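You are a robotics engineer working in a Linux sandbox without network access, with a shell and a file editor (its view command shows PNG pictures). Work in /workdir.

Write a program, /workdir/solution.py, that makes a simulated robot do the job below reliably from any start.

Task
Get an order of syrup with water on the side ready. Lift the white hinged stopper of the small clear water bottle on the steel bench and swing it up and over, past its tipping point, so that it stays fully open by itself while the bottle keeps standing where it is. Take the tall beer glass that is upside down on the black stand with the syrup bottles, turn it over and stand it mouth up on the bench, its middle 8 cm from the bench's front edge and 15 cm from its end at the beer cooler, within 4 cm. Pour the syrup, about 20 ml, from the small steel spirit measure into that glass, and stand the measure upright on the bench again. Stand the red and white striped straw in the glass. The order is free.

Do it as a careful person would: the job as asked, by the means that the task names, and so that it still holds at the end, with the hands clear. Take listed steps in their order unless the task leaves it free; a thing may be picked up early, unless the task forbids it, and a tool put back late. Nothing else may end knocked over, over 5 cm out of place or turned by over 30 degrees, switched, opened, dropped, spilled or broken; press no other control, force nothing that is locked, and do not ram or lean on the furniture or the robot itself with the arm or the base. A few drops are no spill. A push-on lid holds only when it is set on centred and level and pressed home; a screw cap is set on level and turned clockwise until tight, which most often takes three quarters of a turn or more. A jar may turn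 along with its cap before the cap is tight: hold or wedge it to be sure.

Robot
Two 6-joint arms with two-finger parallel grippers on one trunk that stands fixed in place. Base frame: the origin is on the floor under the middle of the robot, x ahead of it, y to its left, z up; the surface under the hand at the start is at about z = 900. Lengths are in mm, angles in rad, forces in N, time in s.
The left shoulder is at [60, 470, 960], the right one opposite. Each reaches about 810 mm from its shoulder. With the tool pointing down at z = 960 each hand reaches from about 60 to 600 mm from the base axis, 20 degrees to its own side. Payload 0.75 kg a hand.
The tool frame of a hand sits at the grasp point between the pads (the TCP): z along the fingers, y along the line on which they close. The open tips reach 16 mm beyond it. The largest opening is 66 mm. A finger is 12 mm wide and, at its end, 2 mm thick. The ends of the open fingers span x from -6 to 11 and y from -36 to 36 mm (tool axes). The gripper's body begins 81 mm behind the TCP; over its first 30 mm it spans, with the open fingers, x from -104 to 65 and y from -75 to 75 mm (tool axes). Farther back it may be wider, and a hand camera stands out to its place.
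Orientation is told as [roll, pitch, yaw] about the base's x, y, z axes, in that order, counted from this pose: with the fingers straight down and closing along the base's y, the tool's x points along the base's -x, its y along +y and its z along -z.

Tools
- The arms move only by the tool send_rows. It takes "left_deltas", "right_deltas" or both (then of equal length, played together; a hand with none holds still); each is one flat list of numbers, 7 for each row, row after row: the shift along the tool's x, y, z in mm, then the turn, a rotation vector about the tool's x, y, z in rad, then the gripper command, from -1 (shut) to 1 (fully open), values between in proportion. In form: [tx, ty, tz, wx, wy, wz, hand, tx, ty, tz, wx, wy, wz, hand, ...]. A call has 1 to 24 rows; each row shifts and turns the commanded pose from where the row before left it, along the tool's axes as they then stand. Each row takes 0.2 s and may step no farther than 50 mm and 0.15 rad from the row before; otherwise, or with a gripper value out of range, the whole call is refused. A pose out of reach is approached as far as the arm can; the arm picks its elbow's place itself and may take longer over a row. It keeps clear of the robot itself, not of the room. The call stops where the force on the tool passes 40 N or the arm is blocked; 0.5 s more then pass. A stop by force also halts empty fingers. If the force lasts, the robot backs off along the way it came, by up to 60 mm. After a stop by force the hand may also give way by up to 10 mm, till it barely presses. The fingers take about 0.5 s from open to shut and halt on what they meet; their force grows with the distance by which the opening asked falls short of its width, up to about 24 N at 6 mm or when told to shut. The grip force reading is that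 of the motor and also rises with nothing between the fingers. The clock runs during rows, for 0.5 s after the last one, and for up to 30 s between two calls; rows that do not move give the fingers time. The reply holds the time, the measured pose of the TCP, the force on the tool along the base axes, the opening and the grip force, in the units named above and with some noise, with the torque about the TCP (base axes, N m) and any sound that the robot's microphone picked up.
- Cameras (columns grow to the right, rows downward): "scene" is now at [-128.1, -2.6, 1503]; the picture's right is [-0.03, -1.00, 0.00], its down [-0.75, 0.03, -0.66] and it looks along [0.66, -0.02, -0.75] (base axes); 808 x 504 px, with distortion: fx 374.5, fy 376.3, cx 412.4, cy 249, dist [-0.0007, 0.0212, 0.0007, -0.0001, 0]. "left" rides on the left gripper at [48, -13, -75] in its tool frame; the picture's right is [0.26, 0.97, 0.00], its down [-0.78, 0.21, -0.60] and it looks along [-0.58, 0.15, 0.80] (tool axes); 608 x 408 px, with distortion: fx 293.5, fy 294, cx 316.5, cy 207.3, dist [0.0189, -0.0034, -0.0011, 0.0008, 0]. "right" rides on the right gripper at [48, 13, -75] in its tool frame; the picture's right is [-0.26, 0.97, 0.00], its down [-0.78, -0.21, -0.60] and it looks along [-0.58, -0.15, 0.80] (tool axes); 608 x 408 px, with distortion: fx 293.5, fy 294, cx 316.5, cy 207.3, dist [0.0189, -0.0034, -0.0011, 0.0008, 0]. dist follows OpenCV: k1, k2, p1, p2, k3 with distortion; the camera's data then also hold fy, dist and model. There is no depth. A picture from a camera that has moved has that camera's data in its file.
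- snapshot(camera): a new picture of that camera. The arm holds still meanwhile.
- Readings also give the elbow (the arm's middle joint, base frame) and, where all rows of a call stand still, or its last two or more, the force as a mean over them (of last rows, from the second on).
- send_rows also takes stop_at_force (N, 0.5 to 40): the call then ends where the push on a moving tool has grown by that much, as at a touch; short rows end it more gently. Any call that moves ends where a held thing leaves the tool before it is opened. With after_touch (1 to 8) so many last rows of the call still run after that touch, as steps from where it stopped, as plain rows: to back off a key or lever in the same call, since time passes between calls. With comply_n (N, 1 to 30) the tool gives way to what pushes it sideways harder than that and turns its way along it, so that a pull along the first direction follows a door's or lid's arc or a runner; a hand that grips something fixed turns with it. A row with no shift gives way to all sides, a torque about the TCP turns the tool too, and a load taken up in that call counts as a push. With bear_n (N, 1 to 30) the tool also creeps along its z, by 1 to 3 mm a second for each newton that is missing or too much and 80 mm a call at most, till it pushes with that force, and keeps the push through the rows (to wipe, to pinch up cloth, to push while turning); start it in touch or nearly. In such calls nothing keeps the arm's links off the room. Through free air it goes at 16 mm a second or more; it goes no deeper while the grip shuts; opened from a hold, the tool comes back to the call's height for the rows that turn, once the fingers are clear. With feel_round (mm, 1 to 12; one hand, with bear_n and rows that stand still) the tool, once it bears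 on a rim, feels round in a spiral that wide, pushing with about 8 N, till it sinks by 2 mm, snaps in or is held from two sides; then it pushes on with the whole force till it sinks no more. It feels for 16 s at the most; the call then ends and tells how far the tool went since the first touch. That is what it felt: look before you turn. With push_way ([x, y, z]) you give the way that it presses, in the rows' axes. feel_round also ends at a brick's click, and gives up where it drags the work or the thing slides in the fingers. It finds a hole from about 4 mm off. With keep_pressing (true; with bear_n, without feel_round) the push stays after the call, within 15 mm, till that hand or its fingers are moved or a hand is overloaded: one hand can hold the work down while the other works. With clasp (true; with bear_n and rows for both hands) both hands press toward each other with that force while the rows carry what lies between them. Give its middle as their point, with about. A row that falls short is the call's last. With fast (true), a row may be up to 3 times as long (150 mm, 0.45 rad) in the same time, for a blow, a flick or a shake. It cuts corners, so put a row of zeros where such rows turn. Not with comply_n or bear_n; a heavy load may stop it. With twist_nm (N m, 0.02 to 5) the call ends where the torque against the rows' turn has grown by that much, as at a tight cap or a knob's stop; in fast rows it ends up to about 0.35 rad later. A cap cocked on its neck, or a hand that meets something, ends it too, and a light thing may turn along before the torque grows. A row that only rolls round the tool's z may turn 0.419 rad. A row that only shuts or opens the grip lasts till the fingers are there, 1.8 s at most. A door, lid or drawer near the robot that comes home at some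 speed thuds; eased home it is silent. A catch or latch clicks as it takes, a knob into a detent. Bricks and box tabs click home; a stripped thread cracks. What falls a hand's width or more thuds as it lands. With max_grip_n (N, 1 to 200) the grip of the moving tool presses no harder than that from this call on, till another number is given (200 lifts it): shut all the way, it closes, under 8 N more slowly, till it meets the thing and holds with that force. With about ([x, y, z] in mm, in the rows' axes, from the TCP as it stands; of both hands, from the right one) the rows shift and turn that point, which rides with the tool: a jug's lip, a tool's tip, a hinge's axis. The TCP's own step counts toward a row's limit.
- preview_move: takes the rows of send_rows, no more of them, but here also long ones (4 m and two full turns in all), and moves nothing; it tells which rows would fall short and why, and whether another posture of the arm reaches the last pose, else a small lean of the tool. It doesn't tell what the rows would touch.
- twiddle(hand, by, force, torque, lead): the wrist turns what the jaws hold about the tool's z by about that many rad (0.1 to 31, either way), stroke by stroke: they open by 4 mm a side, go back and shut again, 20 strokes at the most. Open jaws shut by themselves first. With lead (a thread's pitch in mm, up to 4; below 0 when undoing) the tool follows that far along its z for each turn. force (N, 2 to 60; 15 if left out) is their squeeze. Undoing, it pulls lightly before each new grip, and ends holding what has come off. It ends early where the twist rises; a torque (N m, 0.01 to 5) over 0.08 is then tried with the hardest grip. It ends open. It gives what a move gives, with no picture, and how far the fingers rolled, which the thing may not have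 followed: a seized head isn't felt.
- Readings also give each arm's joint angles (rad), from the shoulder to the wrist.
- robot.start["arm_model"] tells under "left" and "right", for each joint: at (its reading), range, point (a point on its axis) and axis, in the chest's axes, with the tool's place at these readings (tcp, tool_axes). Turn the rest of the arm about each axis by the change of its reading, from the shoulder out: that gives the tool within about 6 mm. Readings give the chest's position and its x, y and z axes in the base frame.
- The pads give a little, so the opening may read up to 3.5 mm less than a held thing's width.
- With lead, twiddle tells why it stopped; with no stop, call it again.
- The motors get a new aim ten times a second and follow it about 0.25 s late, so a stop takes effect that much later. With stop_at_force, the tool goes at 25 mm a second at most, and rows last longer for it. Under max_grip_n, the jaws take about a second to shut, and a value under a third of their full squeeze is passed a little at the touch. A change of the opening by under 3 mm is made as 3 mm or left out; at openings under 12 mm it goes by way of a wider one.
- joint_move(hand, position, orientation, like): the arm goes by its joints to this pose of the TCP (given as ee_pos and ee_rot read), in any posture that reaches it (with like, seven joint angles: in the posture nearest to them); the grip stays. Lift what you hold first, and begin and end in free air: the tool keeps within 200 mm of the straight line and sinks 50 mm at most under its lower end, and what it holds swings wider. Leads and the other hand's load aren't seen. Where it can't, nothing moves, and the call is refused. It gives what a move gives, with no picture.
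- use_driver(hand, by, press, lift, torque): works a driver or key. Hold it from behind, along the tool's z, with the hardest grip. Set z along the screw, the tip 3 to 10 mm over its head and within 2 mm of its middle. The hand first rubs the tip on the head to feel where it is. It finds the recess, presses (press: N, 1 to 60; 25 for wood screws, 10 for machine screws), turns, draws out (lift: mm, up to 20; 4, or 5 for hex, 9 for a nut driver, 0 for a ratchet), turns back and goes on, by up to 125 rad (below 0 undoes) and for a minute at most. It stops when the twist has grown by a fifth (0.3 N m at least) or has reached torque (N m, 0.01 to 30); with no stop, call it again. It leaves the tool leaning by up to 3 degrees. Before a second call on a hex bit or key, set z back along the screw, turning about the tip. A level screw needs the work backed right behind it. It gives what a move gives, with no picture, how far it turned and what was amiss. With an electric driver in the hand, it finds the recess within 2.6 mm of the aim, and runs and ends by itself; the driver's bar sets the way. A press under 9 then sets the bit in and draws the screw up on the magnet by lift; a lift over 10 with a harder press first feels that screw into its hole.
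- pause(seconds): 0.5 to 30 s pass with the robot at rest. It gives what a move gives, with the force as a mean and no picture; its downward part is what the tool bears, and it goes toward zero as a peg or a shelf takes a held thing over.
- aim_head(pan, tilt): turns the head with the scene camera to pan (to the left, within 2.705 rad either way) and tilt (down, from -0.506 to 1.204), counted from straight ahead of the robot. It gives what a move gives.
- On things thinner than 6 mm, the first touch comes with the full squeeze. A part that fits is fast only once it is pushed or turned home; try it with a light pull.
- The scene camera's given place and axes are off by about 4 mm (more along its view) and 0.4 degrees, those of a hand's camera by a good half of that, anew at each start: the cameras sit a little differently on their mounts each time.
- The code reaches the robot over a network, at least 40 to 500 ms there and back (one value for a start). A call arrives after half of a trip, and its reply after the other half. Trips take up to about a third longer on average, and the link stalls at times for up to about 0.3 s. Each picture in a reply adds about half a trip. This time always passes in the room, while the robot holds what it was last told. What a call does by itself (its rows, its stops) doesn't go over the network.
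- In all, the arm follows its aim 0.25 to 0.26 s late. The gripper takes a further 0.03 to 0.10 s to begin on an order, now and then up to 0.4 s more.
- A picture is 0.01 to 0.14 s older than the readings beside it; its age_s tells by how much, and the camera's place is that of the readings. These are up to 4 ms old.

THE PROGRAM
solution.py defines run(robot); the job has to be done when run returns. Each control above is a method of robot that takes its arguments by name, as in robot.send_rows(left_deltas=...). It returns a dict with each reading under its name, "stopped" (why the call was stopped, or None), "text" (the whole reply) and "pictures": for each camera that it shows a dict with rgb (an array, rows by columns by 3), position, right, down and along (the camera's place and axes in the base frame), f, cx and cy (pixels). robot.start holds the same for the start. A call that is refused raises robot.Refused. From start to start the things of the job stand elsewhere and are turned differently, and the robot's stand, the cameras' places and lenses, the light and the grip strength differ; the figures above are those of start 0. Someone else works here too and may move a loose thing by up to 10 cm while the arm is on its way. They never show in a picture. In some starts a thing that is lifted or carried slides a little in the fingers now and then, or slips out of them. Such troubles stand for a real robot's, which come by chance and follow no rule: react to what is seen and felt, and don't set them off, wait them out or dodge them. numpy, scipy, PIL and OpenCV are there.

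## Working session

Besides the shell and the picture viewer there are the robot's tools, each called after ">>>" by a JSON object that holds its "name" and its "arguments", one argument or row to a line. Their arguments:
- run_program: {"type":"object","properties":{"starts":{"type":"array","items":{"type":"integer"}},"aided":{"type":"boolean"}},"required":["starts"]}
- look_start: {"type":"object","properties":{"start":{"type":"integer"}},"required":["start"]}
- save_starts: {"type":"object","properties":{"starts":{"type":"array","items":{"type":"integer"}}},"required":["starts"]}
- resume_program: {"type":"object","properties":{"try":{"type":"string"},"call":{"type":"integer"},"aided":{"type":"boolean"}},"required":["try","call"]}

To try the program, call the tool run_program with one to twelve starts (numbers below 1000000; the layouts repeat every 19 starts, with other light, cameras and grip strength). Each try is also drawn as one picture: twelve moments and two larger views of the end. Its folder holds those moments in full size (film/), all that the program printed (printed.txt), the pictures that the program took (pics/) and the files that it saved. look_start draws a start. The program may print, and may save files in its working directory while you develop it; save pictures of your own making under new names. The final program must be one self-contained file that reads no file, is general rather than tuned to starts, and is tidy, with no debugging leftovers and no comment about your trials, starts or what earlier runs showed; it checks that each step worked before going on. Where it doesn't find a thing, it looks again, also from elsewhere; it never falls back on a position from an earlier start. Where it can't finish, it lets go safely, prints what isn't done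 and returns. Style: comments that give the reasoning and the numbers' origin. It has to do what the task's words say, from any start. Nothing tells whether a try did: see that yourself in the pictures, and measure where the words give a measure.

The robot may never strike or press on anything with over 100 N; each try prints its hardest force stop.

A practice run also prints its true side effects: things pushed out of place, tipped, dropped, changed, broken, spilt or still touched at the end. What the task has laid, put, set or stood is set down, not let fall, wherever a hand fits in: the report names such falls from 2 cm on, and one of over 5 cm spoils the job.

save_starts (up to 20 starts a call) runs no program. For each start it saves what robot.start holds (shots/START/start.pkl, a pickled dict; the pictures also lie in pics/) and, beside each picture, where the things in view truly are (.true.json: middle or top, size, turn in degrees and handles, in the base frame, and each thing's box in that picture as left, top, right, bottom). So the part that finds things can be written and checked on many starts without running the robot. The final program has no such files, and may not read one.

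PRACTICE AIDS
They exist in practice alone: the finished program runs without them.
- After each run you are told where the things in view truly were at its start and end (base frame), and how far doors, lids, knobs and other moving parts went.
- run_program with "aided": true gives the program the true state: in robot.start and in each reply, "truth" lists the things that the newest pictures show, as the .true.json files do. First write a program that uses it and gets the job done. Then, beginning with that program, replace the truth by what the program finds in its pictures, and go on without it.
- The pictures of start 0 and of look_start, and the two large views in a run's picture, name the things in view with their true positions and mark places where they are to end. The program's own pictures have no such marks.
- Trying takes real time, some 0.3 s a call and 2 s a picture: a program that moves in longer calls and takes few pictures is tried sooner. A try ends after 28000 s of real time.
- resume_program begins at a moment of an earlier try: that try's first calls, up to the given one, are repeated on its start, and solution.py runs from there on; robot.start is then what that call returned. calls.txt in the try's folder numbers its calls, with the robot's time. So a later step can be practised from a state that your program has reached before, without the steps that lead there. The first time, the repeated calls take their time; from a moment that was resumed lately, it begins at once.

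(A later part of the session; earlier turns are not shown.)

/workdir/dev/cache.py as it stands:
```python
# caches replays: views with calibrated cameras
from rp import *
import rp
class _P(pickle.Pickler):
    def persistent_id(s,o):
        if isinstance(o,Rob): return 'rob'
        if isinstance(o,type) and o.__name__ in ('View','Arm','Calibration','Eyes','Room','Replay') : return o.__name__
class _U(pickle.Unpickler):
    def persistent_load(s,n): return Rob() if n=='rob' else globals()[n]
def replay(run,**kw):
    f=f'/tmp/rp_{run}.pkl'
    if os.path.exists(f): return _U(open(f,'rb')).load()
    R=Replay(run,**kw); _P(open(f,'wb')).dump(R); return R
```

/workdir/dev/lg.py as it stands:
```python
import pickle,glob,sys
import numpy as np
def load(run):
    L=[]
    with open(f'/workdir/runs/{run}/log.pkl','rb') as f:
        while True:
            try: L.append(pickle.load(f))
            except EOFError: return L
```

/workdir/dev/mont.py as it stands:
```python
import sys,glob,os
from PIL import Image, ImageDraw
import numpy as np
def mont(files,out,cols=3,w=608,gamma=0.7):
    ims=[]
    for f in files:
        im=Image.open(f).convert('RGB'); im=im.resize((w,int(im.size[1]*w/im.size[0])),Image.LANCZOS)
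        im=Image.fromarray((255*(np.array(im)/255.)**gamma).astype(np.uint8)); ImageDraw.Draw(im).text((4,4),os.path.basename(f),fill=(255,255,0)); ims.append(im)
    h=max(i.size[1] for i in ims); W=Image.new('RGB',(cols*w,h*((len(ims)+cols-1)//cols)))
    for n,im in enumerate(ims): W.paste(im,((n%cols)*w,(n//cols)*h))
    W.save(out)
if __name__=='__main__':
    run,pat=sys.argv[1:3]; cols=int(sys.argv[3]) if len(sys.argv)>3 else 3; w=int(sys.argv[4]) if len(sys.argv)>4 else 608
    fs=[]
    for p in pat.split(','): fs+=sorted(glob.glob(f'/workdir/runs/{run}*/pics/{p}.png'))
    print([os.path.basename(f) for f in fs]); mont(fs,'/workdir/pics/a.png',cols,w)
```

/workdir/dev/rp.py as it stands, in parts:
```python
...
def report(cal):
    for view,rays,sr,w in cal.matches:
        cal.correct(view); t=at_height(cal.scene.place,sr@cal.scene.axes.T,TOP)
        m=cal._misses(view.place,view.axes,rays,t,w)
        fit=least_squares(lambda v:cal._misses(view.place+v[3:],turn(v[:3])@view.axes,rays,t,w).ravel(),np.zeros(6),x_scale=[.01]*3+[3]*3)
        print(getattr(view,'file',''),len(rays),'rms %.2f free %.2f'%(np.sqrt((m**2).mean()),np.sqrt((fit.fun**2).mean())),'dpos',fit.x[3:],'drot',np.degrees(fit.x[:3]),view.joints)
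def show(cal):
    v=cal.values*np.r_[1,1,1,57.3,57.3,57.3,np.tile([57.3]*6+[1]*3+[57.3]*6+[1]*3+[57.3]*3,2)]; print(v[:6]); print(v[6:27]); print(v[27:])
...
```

```bash
cd /workdir/dev; cat > g13.py <<'E'
from cache import *
for run in sys.argv[1:]:
    R=replay(run); print(run); report(R.cal); show(R.cal); print([v.file for v in R.views])
E
python3 g13.py 016_start0 016_start3 016_start11; head -5 ../runs/016_start0/printed.txt
```

```text
016_start0
006_left.png 19 rms 1.07 free 0.27 dpos [-0.12 -1.    8.24] drot [0.04 1.28 0.81] [ 1.06 -0.8   2.29  0.18  0.79  1.08]
009_left.png 109 rms 0.97 free 0.27 dpos [-5.87  0.45  4.81] drot [ 0.37 -0.53  0.15] [0.32 0.03 1.44 0.84 1.54 0.45]
012_left.png 49 rms 0.35 free 0.21 dpos [-2.03  1.28 -0.6 ] drot [-0.15 -0.45  0.11] [ 0.52  0.06  1.66  0.91  1.22 -1.15]
015_left.png 12 rms 2.87 free 0.24 dpos [-12.29   4.42 -38.42] drot [-3.75 -2.04  0.2 ] [ 1.13  0.09  1.31 -0.04  1.52 -0.79]
018_left.png 17 rms 1.85 free 0.31 dpos [12.03  9.27  4.01] drot [-1.52  2.09 -0.6 ] [ 1.16  0.1   1.24 -0.12  1.7   0.81]
028_right.png 110 rms 0.20 free 0.16 dpos [ 0.71  0.13 -1.16] drot [0.11 0.   0.09] [-1.03 -0.65  2.44  1.02  1.6   2.09]
032_right.png 86 rms 0.20 free 0.18 dpos [0.18 0.25 0.04] drot [-0.01  0.04 -0.  ] [-0.12 -0.    1.68  1.25  1.78  0.09]
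035_right.png 133 rms 0.26 free 0.22 dpos [ 0.41 -0.28 -0.22] drot [ 0.03 -0.    0.01] [ 0.63 -0.2   1.67  0.05  1.57  0.14]
038_right.png 202 rms 0.25 free 0.22 dpos [-0.16  0.47  0.33] drot [-0.01  0.02 -0.03] [ 1.38 -0.22  1.77 -0.63  1.67  1.72]
042_right.png 64 rms 0.20 free 0.20 dpos [-0.01  0.13 -0.29] drot [ 0.02 -0.01 -0.01] [ 1.49 -0.57  2.31 -0.73  0.87 -0.13]
[-3.27 -2.73 -6.88  0.51  0.26  0.  ]
[ 0.25 -3.67 -0.11 -2.67 -0.35 -1.67 -0.24 -3.43 -4.03  1.03  2.94 -0.22  0.61 11.33  1.2  -2.92  0.15  7.85  0.83 -0.09 -0.02]
[ 0.39  0.01 -0.42 -3.59  1.33 -1.81  0.12  2.95  0.31 -0.47  0.27 -0.82  0.85 -1.16 -2.28 -0.77 -0.39  5.04  0.1  -0.04 -0.03]
['002_scene.png', '006_left.png', '009_left.png', '012_left.png', '015_left.png', '018_left.png', '022_left.png', '028_right.png', '032_right.png', '035_right.png', '038_right.png', '042_right.png', '053_scene.png', '054_left.png', '055_right.png', '079_scene.png', '080_left.png', '081_right.png', '086_left.png', '088_left.png', '096_left.png', '101_left.png', '103_left.png', '108_left.png', '109_scene.png', '111_left.png', '112_scene.png', '124_left.png', '125_scene.png']
016_start3
005_left.png 96 rms 0.27 free 0.24 dpos [1.   0.31 0.01] drot [-0.06  0.1  -0.08] [ 0.08 -0.8   2.29  0.81  1.31  0.09]
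009_left.png 127 rms 0.28 free 0.22 dpos [ 0.24  0.05 -0.5 ] drot [-0.04  0.04  0.05] [0.03 0.21 1.22 0.85 1.83 0.27]
012_left.png 62 rms 0.26 free 0.20 dpos [-0.18 -0.38  0.32] drot [ 0.06 -0.04 -0.03] [ 0.25  0.13  1.52  0.83  1.51 -1.33]
014_left.png 104 rms 0.26 free 0.22 dpos [0.21 0.17 0.6 ] drot [0.03 0.04 0.01] [ 0.85 -0.07  1.48 -0.03  1.52 -1.09]
017_left.png 93 rms 0.23 free 0.21 dpos [ 0.09 -1.17  0.42] drot [0.17 0.06 0.07] [ 0.86 -0.09  1.46 -0.13  1.67  0.49]
021_left.png 211 rms 0.29 free 0.26 dpos [-0.05  0.66  0.45] drot [ 0.01  0.01 -0.06] [ 1.36 -0.52  2.27 -1.27  0.7  -1.47]
026_right.png 101 rms 0.17 free 0.16 dpos [-0.27 -0.12  0.64] drot [-0.06 -0.   -0.01] [-0.24 -0.69  2.46  1.06  0.92  2.5 ]
030_right.png 75 rms 0.25 free 0.22 dpos [-1.04 -0.06  0.41] drot [-0.03 -0.07 -0.08] [0.15 0.23 1.39 1.25 1.59 0.18]
033_right.png 130 rms 0.24 free 0.23 dpos [-0.1   0.52 -0.19] drot [-0.09 -0.04  0.  ] [0.74 0.19 1.19 0.01 1.69 0.17]
036_right.png 256 rms 0.23 free 0.23 dpos [ 0.45  0.14 -0.02] drot [-0.01  0.03 -0.04] [ 1.27  0.16  1.32 -0.67  1.7   1.52]
040_right.png 73 rms 0.20 free 0.19 dpos [ 0.47  0.3  -0.57] drot [ 0.03 -0.02  0.03] [ 1.3  -0.18  1.97 -0.7   0.73 -0.34]
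[ 3.26 -3.89 -1.07 -0.3   0.05  0.65]
[-0.45  0.05 -0.23  2.24 -2.7   0.04 -0.41  0.24  1.39 -0.16  0.01  0.25  0.82 -0.54  0.06 -1.58 -0.93 -3.67  0.01  0.16  0.14]
[ 0.07  0.23  0.03 -1.42 -0.98  2.15 -0.01  0.18 -0.45 -0.02 -0.31  0.23  0.16  0.56 -1.02 -0.22  0.48 -3.4  -0.16  0.04  0.04]
['002_scene.png', '005_left.png', '009_left.png', '012_left.png', '014_left.png', '017_left.png', '021_left.png', '026_right.png', '030_right.png', '033_right.png', '036_right.png', '040_right.png', '050_scene.png', '051_left.png', '052_right.png', '073_scene.png', '074_left.png', '075_right.png', '082_left.png', '086_left.png', '094_left.png', '099_left.png', '101_left.png', '106_left.png', '107_scene.png', '109_left.png', '110_scene.png', '120_left.png', '121_scene.png']
016_start11
006_left.png 122 rms 0.27 free 0.25 dpos [ 0.06 -0.08  0.36] drot [ 0.05  0.   -0.02] [ 0.34 -0.64  2.21  0.74  1.06  0.23]
009_left.png 114 rms 0.25 free 0.24 dpos [ 0.19 -0.11 -0.54] drot [-0.04  0.04 -0.01] [0.13 0.36 1.   0.87 1.74 0.41]
012_left.png 72 rms 0.24 free 0.22 dpos [-0.08 -0.44 -1.02] drot [-0.08  0.04  0.05] [ 0.33  0.28  1.3   0.83  1.44 -1.19]
014_left.png 147 rms 0.26 free 0.24 dpos [-0.26 -0.26 -0.51] drot [-0.03 -0.01  0.02] [ 0.85  0.12  1.24 -0.02  1.51 -1.05]
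017_left.png 81 rms 0.22 free 0.21 dpos [-0.47 -0.12 -0.4 ] drot [ 0.   -0.1   0.03] [ 0.87  0.1   1.21 -0.12  1.65  0.52]
021_left.png 229 rms 0.27 free 0.26 dpos [-0.3  -0.06  0.32] drot [0.02 0.02 0.03] [ 1.25 -0.33  2.13 -1.31  0.53 -1.41]
026_right.png 66 rms 0.26 free 0.25 dpos [-0.07 -0.31  0.99] drot [-0.06  0.07  0.01] [-0.43 -0.5   2.35  1.12  1.05  2.32]
030_right.png 57 rms 0.31 free 0.29 dpos [ 0.65 -0.06  0.59] drot [-0.05  0.01  0.07] [0.03 0.35 1.2  1.27 1.72 0.2 ]
033_right.png 104 rms 0.25 free 0.25 dpos [-0.24  0.33 -0.12] drot [-0.06 -0.03 -0.02] [0.58 0.19 1.18 0.03 1.71 0.04]
036_right.png 196 rms 0.29 free 0.28 dpos [-0.23 -0.25  0.45] drot [0.05 0.02 0.03] [ 1.14  0.05  1.46 -0.66  1.59  1.45]
039_right.png 46 rms 0.21 free 0.20 dpos [-0.33  0.07 -1.35] drot [ 0.17 -0.05 -0.06] [ 1.1  -0.29  2.07 -0.54  0.63 -0.57]
[ 2.94 -6.07 15.65  0.07 -0.35 -0.04]
[-1.    0.31  0.09  1.85  0.49 -1.65  0.45  0.4   1.27 -0.07 -0.18 -0.12 -0.25 -0.65  0.44 -0.31  2.53  2.2   0.13  0.28  0.23]
[ 0.98  0.09 -0.28 -2.05 -1.67  1.86 -1.34 -0.07  0.25 -0.1   0.14 -0.03  0.74 -1.59 -0.57  1.97  1.2   4.74 -0.32  0.1   0.06]
['002_scene.png', '006_left.png', '009_left.png', '012_left.png', '014_left.png', '017_left.png', '021_left.png', '026_right.png', '030_right.png', '033_right.png', '036_right.png', '039_right.png', '050_scene.png', '051_left.png', '052_right.png', '079_scene.png', '080_left.png', '081_right.png', '089_left.png', '094_left.png', '100_left.png', '105_left.png', '107_left.png', '112_left.png', '113_scene.png', '115_left.png', '116_scene.png', '128_left.png', '129_scene.png']
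map [254. 235. 900.] [ 438.3  -71.  1109. ] 0.7545949137907098 [-1.   -0.07  0.  ] [488.6  21.6 900. ] 0.6746434322636005 [528.7 394.6 900. ] 0.5956058450648207
   travel left 1 need -3
   travel left 1 need 30
   travel left 1 need 30
   travel left 1 need 30
```

View /workdir/runs/016_start0/film.png

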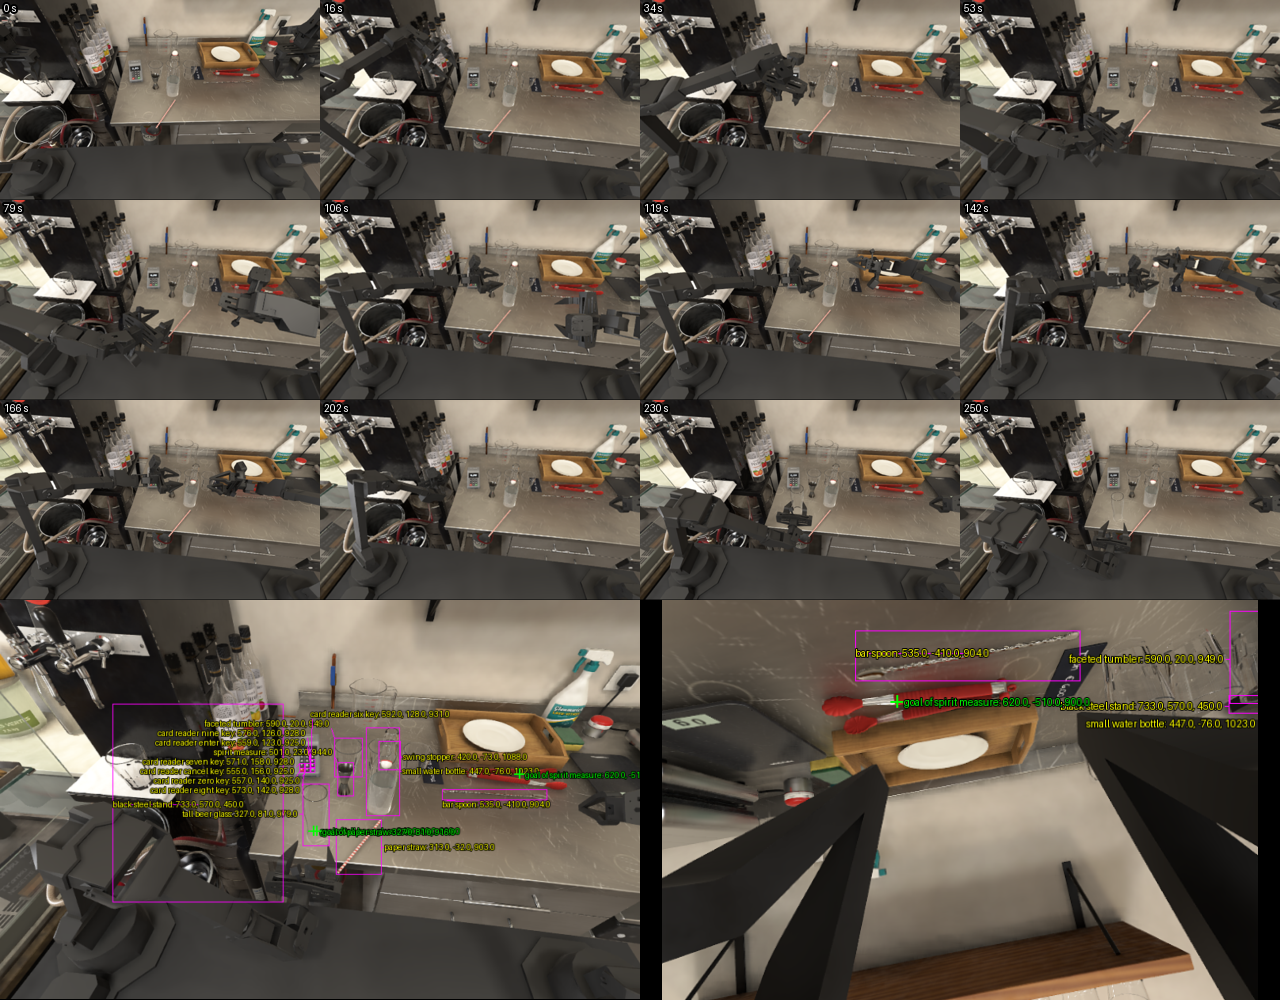

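```bash
cd /workdir/dev; head -22 ../runs/016_start0/calls.txt | tr '\n' ';'; python3 - <<'E'
from mont import *
fs=sorted(glob.glob('/workdir/runs/016_start0/pics/0[0-2]*_left.png'))[1:]+sorted(glob.glob('/workdir/runs/011_start0/pics/0[0-2]*_left.png'))[1:]
mont(fs,'/workdir/pics/a.png',3,560,0.8)
import lg
for run in ('016_start0','011_start0'):
  for e in lg.load(run)[:19]:
    r=e['r']
    if 'left_joint angles' in r: print(e['name'],r['left_joint angles'],r['left_force'],r.get('stopped'))
    elif 'pictures' in r: print('   pic',[(p['age_s']) for p in r['pictures'].values()])
E
```

```text
1 1.4 s aim_head;2 1.9 s snapshot;3 3.7 s joint_move;4 9.7 s send_rows;5 10.2 s snapshot;6 16.1 s send_rows;7 16.7 s snapshot;8 22.6 s send_rows;9 23.1 s snapshot;10 28.1 s send_rows;11 28.5 s snapshot;12 34.1 s send_rows;13 34.6 s snapshot;14 41.5 s send_rows;15 45.0 s send_rows;16 45.6 s snapshot;17 47.4 s joint_move;18 53.2 s send_rows;19 56.7 s send_rows;20 57.1 s snapshot;21 64.2 s send_rows;22 66.7 s send_rows;start [0.002, -0.335, 0.0, 1.587, -0.002, 1.901, 0.002] [-0.5, -0.3, 0.7] None
aim_head [0.002, -0.335, 0.0, 1.587, -0.002, 1.901, 0.002] [-1.2, -0.7, -0.9] None
   pic [0.104]
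joint_move [0.002, -0.335, 0.0, 1.587, -0.002, 1.901, 0.002] [0.0, -0.2, -1.5] None
send_rows [1.061, -0.796, 0.0, 2.285, 0.176, 0.794, 1.084] [5.7, -6.7, 8.2] None
   pic [0.102]
send_rows [0.319, 0.031, 0.0, 1.442, 0.84, 1.536, 0.454] [-16.7, 4.2, -11.4] None
   pic [0.118]
send_rows [0.525, 0.056, 0.0, 1.662, 0.913, 1.22, -1.15] [5.2, -2.1, 7.0] None
   pic [0.101]
send_rows [1.133, 0.091, 0.0, 1.309, -0.037, 1.517, -0.784] [-6.6, 15.1, -11.9] None
   pic [0.094]
send_rows [1.162, 0.099, 0.0, 1.239, -0.117, 1.705, 0.806] [-2.1, 7.8, -4.7] None
   pic [0.103]
send_rows [1.518, -0.07, 0.0, 1.745, -0.929, 1.21, -0.602] [-0.2, -13.4, 3.1] None
send_rows [1.682, -0.145, 0.0, 1.976, -1.306, 0.974, -1.258] [-1.9, -14.6, 3.1] None
   pic [0.099]
joint_move [1.682, -0.147, 0.0, 1.979, -1.307, 0.974, -1.26] [-1.5, -14.5, 2.8] None
send_rows [1.682, -0.148, 0.0, 1.983, -1.307, 0.974, -1.26] [-0.7, -10.3, 0.7] None
start [0.002, -0.335, 0.0, 1.587, -0.002, 1.901, 0.002] [-0.5, -0.3, 0.7] None
aim_head [0.002, -0.335, 0.0, 1.587, -0.002, 1.901, 0.002] [-1.2, -0.7, -0.9] None
   pic [0.094]
send_rows [1.073, -0.805, 0.0, 2.283, 0.152, 0.791, 1.101] [6.8, -6.2, 9.2] None
   pic [0.094]
send_rows [0.3, 0.045, 0.0, 1.419, 0.904, 1.564, 0.469] [-16.0, 3.3, -10.2] None
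   pic [0.116]
send_rows [0.52, 0.051, 0.0, 1.62, 0.925, 1.248, -1.122] [3.7, -0.8, 7.0] None
   pic [0.105]
send_rows [1.117, 0.087, 0.0, 1.285, -0.01, 1.545, -0.766] [-6.2, 15.2, -12.2] None
   pic [0.112]
send_rows [1.143, 0.08, 0.0, 1.253, -0.075, 1.712, 0.81] [2.2, -0.8, -7.0] None
   pic [0.125]
send_rows [1.477, -0.119, 0.0, 1.792, -0.902, 1.157, -0.667] [1.3, -15.1, 5.5] None
send_rows [1.616, -0.195, 0.0, 2.0, -1.236, 0.939, -1.269] [-0.7, -14.1, 3.5] None
   pic [0.094]
send_rows [1.616, -0.201, 0.0, 2.011, -1.239, 0.93, -1.269] [-0.6, -9.3, 1.6] None
send_rows [1.616, -0.202, 0.0, 2.012, -1.239, 0.93, -1.269] [-0.5, -8.9, 0.8] None
   pic [0.107]
```

View /workdir/pics/a.png

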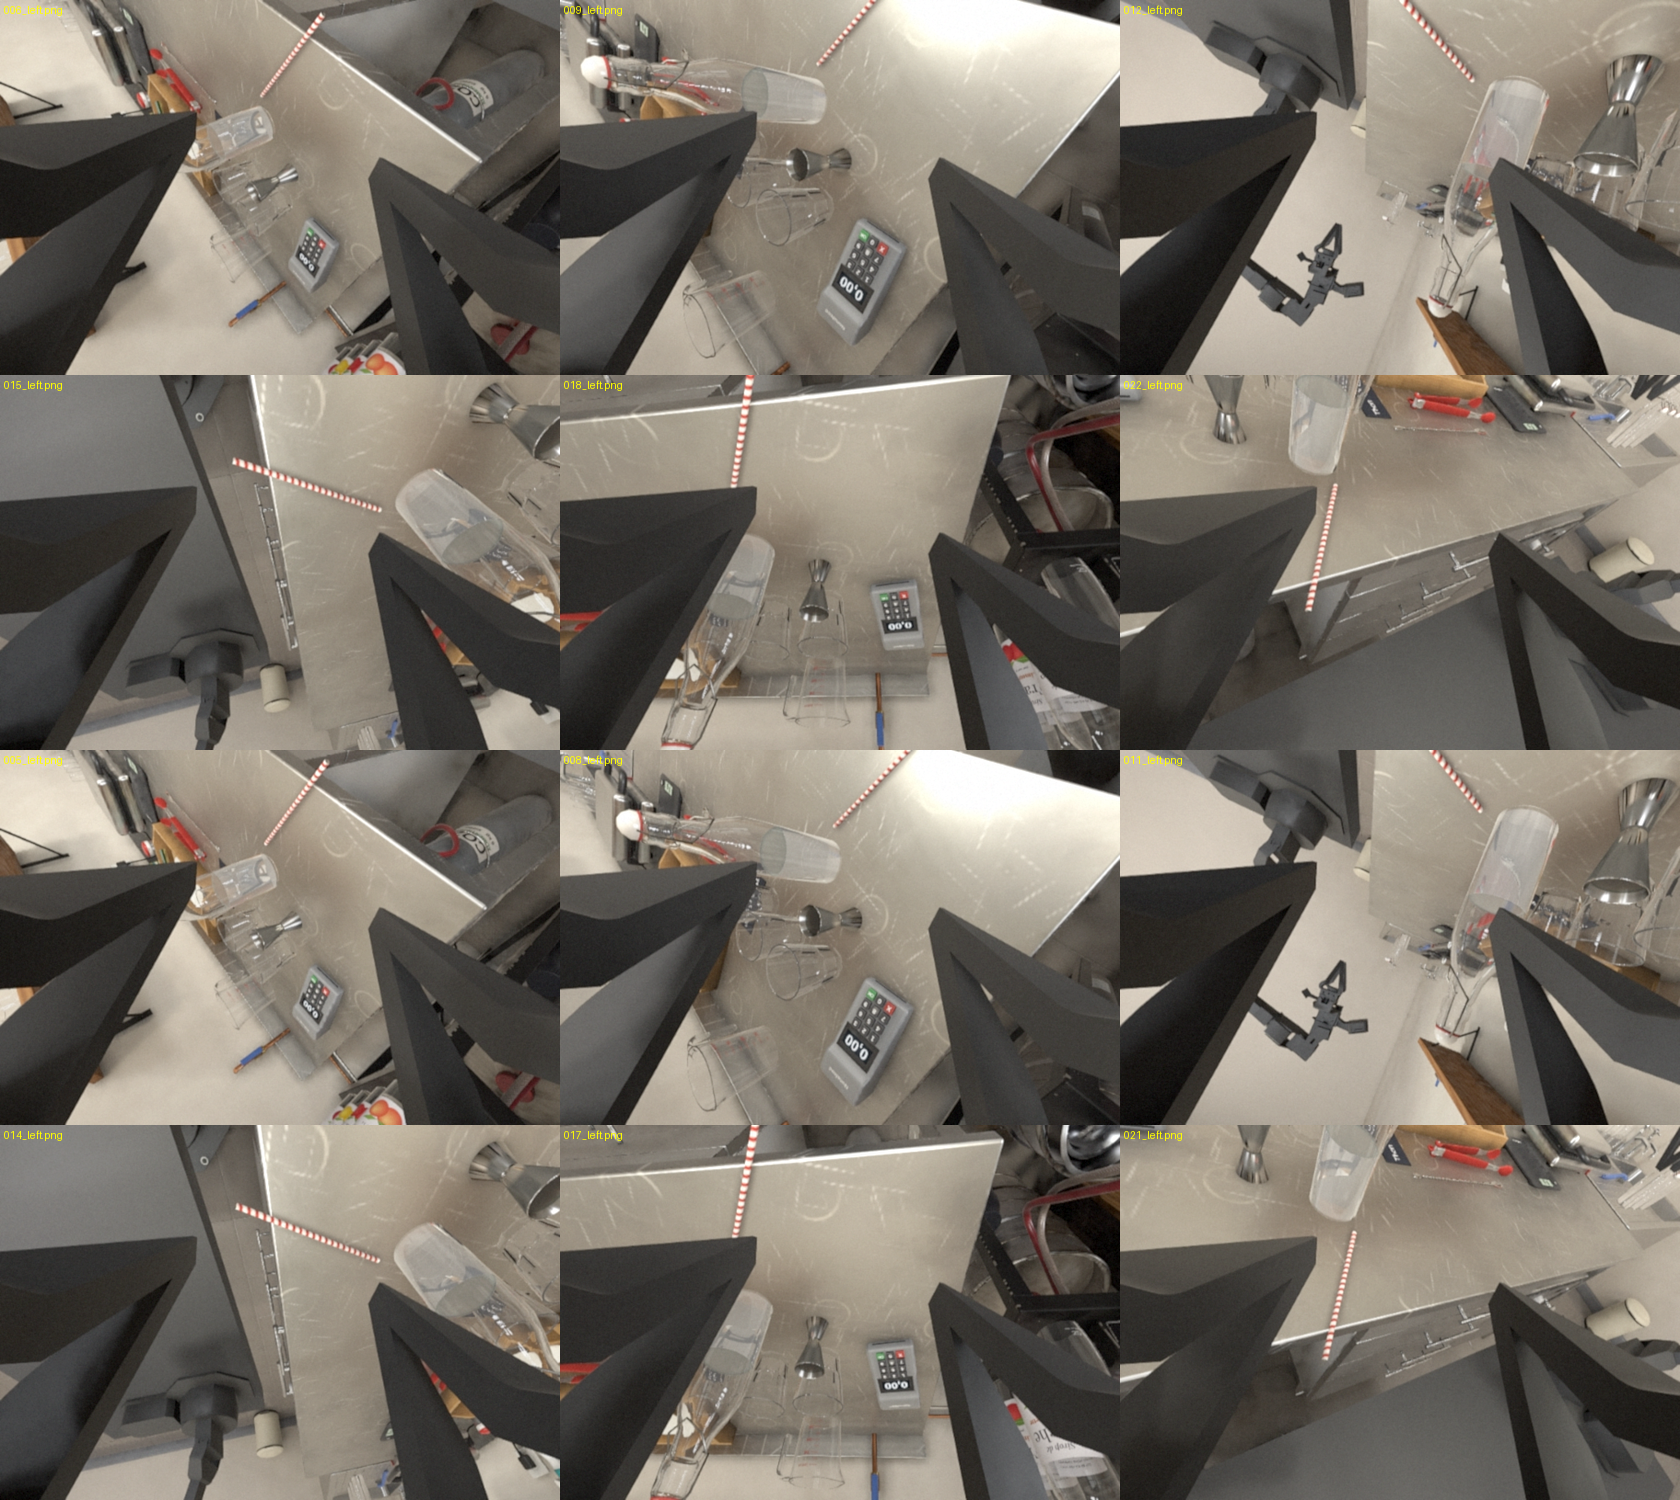

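```bash
cd /workdir; ls -la dev dev/parts; wc -l dev/parts/*
```

```text
dev:
total 6732
drwxr-xr-x 3 agent agent    4096 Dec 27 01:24 .
drwxr-xr-x 7 agent agent    4096 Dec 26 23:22 ..
-rw-r--r-- 1 agent agent     817 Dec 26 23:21 an1.py
-rw-r--r-- 1 agent agent     455 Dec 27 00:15 an10.py
-rw-r--r-- 1 agent agent    3846 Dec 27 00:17 an11.py
-rw-r--r-- 1 agent agent     427 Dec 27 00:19 an12.py
-rw-r--r-- 1 agent agent    1115 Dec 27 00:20 an13.py
-rw-r--r-- 1 agent agent    2846 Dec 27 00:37 an14.py
-rw-r--r-- 1 agent agent    1334 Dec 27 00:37 an15.py
-rw-r--r-- 1 agent agent    1030 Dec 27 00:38 an16.py
-rw-r--r-- 1 agent agent    1367 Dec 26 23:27 an2.py
-rw-r--r-- 1 agent agent     699 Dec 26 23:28 an3.py
-rw-r--r-- 1 agent agent    1977 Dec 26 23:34 an4.py
-rw-r--r-- 1 agent agent    1662 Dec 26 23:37 an5.py
-rw-r--r-- 1 agent agent    1211 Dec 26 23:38 an6.py
-rw-r--r-- 1 agent agent     831 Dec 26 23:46 an7.py
-rw-r--r-- 1 agent agent     749 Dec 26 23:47 an8.py
-rw-r--r-- 1 agent agent    2775 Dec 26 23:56 an9.py
-rw-r--r-- 1 agent agent     325 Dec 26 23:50 build.py
-rw-r--r-- 1 agent agent     558 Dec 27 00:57 cache.py
-rw-r--r-- 1 agent agent 2717098 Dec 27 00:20 cal_010.pkl
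-rw-r--r-- 1 agent agent 3927861 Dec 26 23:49 cands.pkl
-rw-r--r-- 1 agent agent    1941 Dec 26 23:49 design.py
-rw-r--r-- 1 agent agent    2063 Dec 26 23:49 design2.py
-rw-r--r-- 1 agent agent     513 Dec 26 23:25 e2.py
-rw-r--r-- 1 agent agent     881 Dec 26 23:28 e3.py
-rw-r--r-- 1 agent agent     797 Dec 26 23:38 e4.py
-rw-r--r-- 1 agent agent     506 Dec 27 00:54 g1.py
-rw-r--r-- 1 agent agent     942 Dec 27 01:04 g10.py
-rw-r--r-- 1 agent agent    1055 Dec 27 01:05 g11.py
-rw-r--r-- 1 agent agent     442 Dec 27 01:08 g12.py
-rw-r--r-- 1 agent agent     137 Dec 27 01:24 g13.py
-rw-r--r-- 1 agent agent     920 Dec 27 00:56 g2.py
-rw-r--r-- 1 agent agent     655 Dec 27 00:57 g3.py
-rw-r--r-- 1 agent agent    1004 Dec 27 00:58 g4.py
-rw-r--r-- 1 agent agent    1089 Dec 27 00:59 g5.py
-rw-r--r-- 1 agent agent    1177 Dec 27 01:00 g6.py
-rw-r--r-- 1 agent agent     693 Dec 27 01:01 g7.py
-rw-r--r-- 1 agent agent     673 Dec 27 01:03 g8.py
-rw-r--r-- 1 agent agent     771 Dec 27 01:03 g9.py
-rw-r--r-- 1 agent agent    1973 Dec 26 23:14 geo.py
-rw-r--r-- 1 agent agent     300 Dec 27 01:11 k1.py
-rw-r--r-- 1 agent agent    2896 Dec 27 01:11 kin.py
-rw-r--r-- 1 agent agent    1825 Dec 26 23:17 kin0.py
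-rw-r--r-- 1 agent agent     223 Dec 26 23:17 lg.py
-rw-r--r-- 1 agent agent    1599 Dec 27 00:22 logger.py
-rw-r--r-- 1 agent agent     918 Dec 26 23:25 mont.py
-rw-r--r-- 1 agent agent    2093 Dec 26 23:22 mot0.py
-rw-r--r-- 1 agent agent     411 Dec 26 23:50 o1.py
-rw-r--r-- 1 agent agent     157 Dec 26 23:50 o2.py
-rw-r--r-- 1 agent agent     474 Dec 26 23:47 off.py
drwxr-xr-x 2 agent agent    4096 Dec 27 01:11 parts
-rw-r--r-- 1 agent agent    4677 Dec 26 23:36 reg0.py
-rw-r--r-- 1 agent agent    2977 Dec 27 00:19 rp.py
-rw-r--r-- 1 agent agent     767 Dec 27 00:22 t1.py
-rw-r--r-- 1 agent agent    1542 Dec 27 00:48 t2.py
-rw-r--r-- 1 agent agent     231 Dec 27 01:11 t3.py
-rw-r--r-- 1 agent agent    2449 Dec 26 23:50 t_cal.py
-rw-r--r-- 1 agent agent    4603 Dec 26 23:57 t_cal2.py
-rw-r--r-- 1 agent agent     680 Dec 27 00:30 vp.py

dev/parts:
total 92
drwxr-xr-x 2 agent agent  4096 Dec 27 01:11 .
drwxr-xr-x 3 agent agent  4096 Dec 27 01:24 ..
-rw-r--r-- 1 agent agent  4623 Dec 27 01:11 a_base.py
-rw-r--r-- 1 agent agent 15061 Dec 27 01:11 b_arm.py
-rw-r--r-- 1 agent agent  8406 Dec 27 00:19 c_calib.py
-rw-r--r-- 1 agent agent  1194 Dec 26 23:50 d_find.py
-rw-r--r-- 1 agent agent  4958 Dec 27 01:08 d_round.py
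-rw-r--r-- 1 agent agent  2950 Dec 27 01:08 d_stopper.py
-rw-r--r-- 1 agent agent  3291 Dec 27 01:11 d_straw.py
-rw-r--r-- 1 agent agent  5709 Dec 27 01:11 e_room.py
-rw-r--r-- 1 agent agent  1400 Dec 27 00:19 e_room_eyes.py
-rw-r--r-- 1 agent agent  4194 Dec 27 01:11 f_job.py
-rw-r--r-- 1 agent agent  3221 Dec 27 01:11 g_stopper.py
-rw-r--r-- 1 agent agent  3267 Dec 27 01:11 h_glass.py
  117 dev/parts/a_base.py
  290 dev/parts/b_arm.py
  147 dev/parts/c_calib.py
   23 dev/parts/d_find.py
   97 dev/parts/d_round.py
   57 dev/parts/d_stopper.py
   62 dev/parts/d_straw.py
  109 dev/parts/e_room.py
   29 dev/parts/e_room_eyes.py
   96 dev/parts/f_job.py
   68 dev/parts/g_stopper.py
   73 dev/parts/h_glass.py
 1168 total
```

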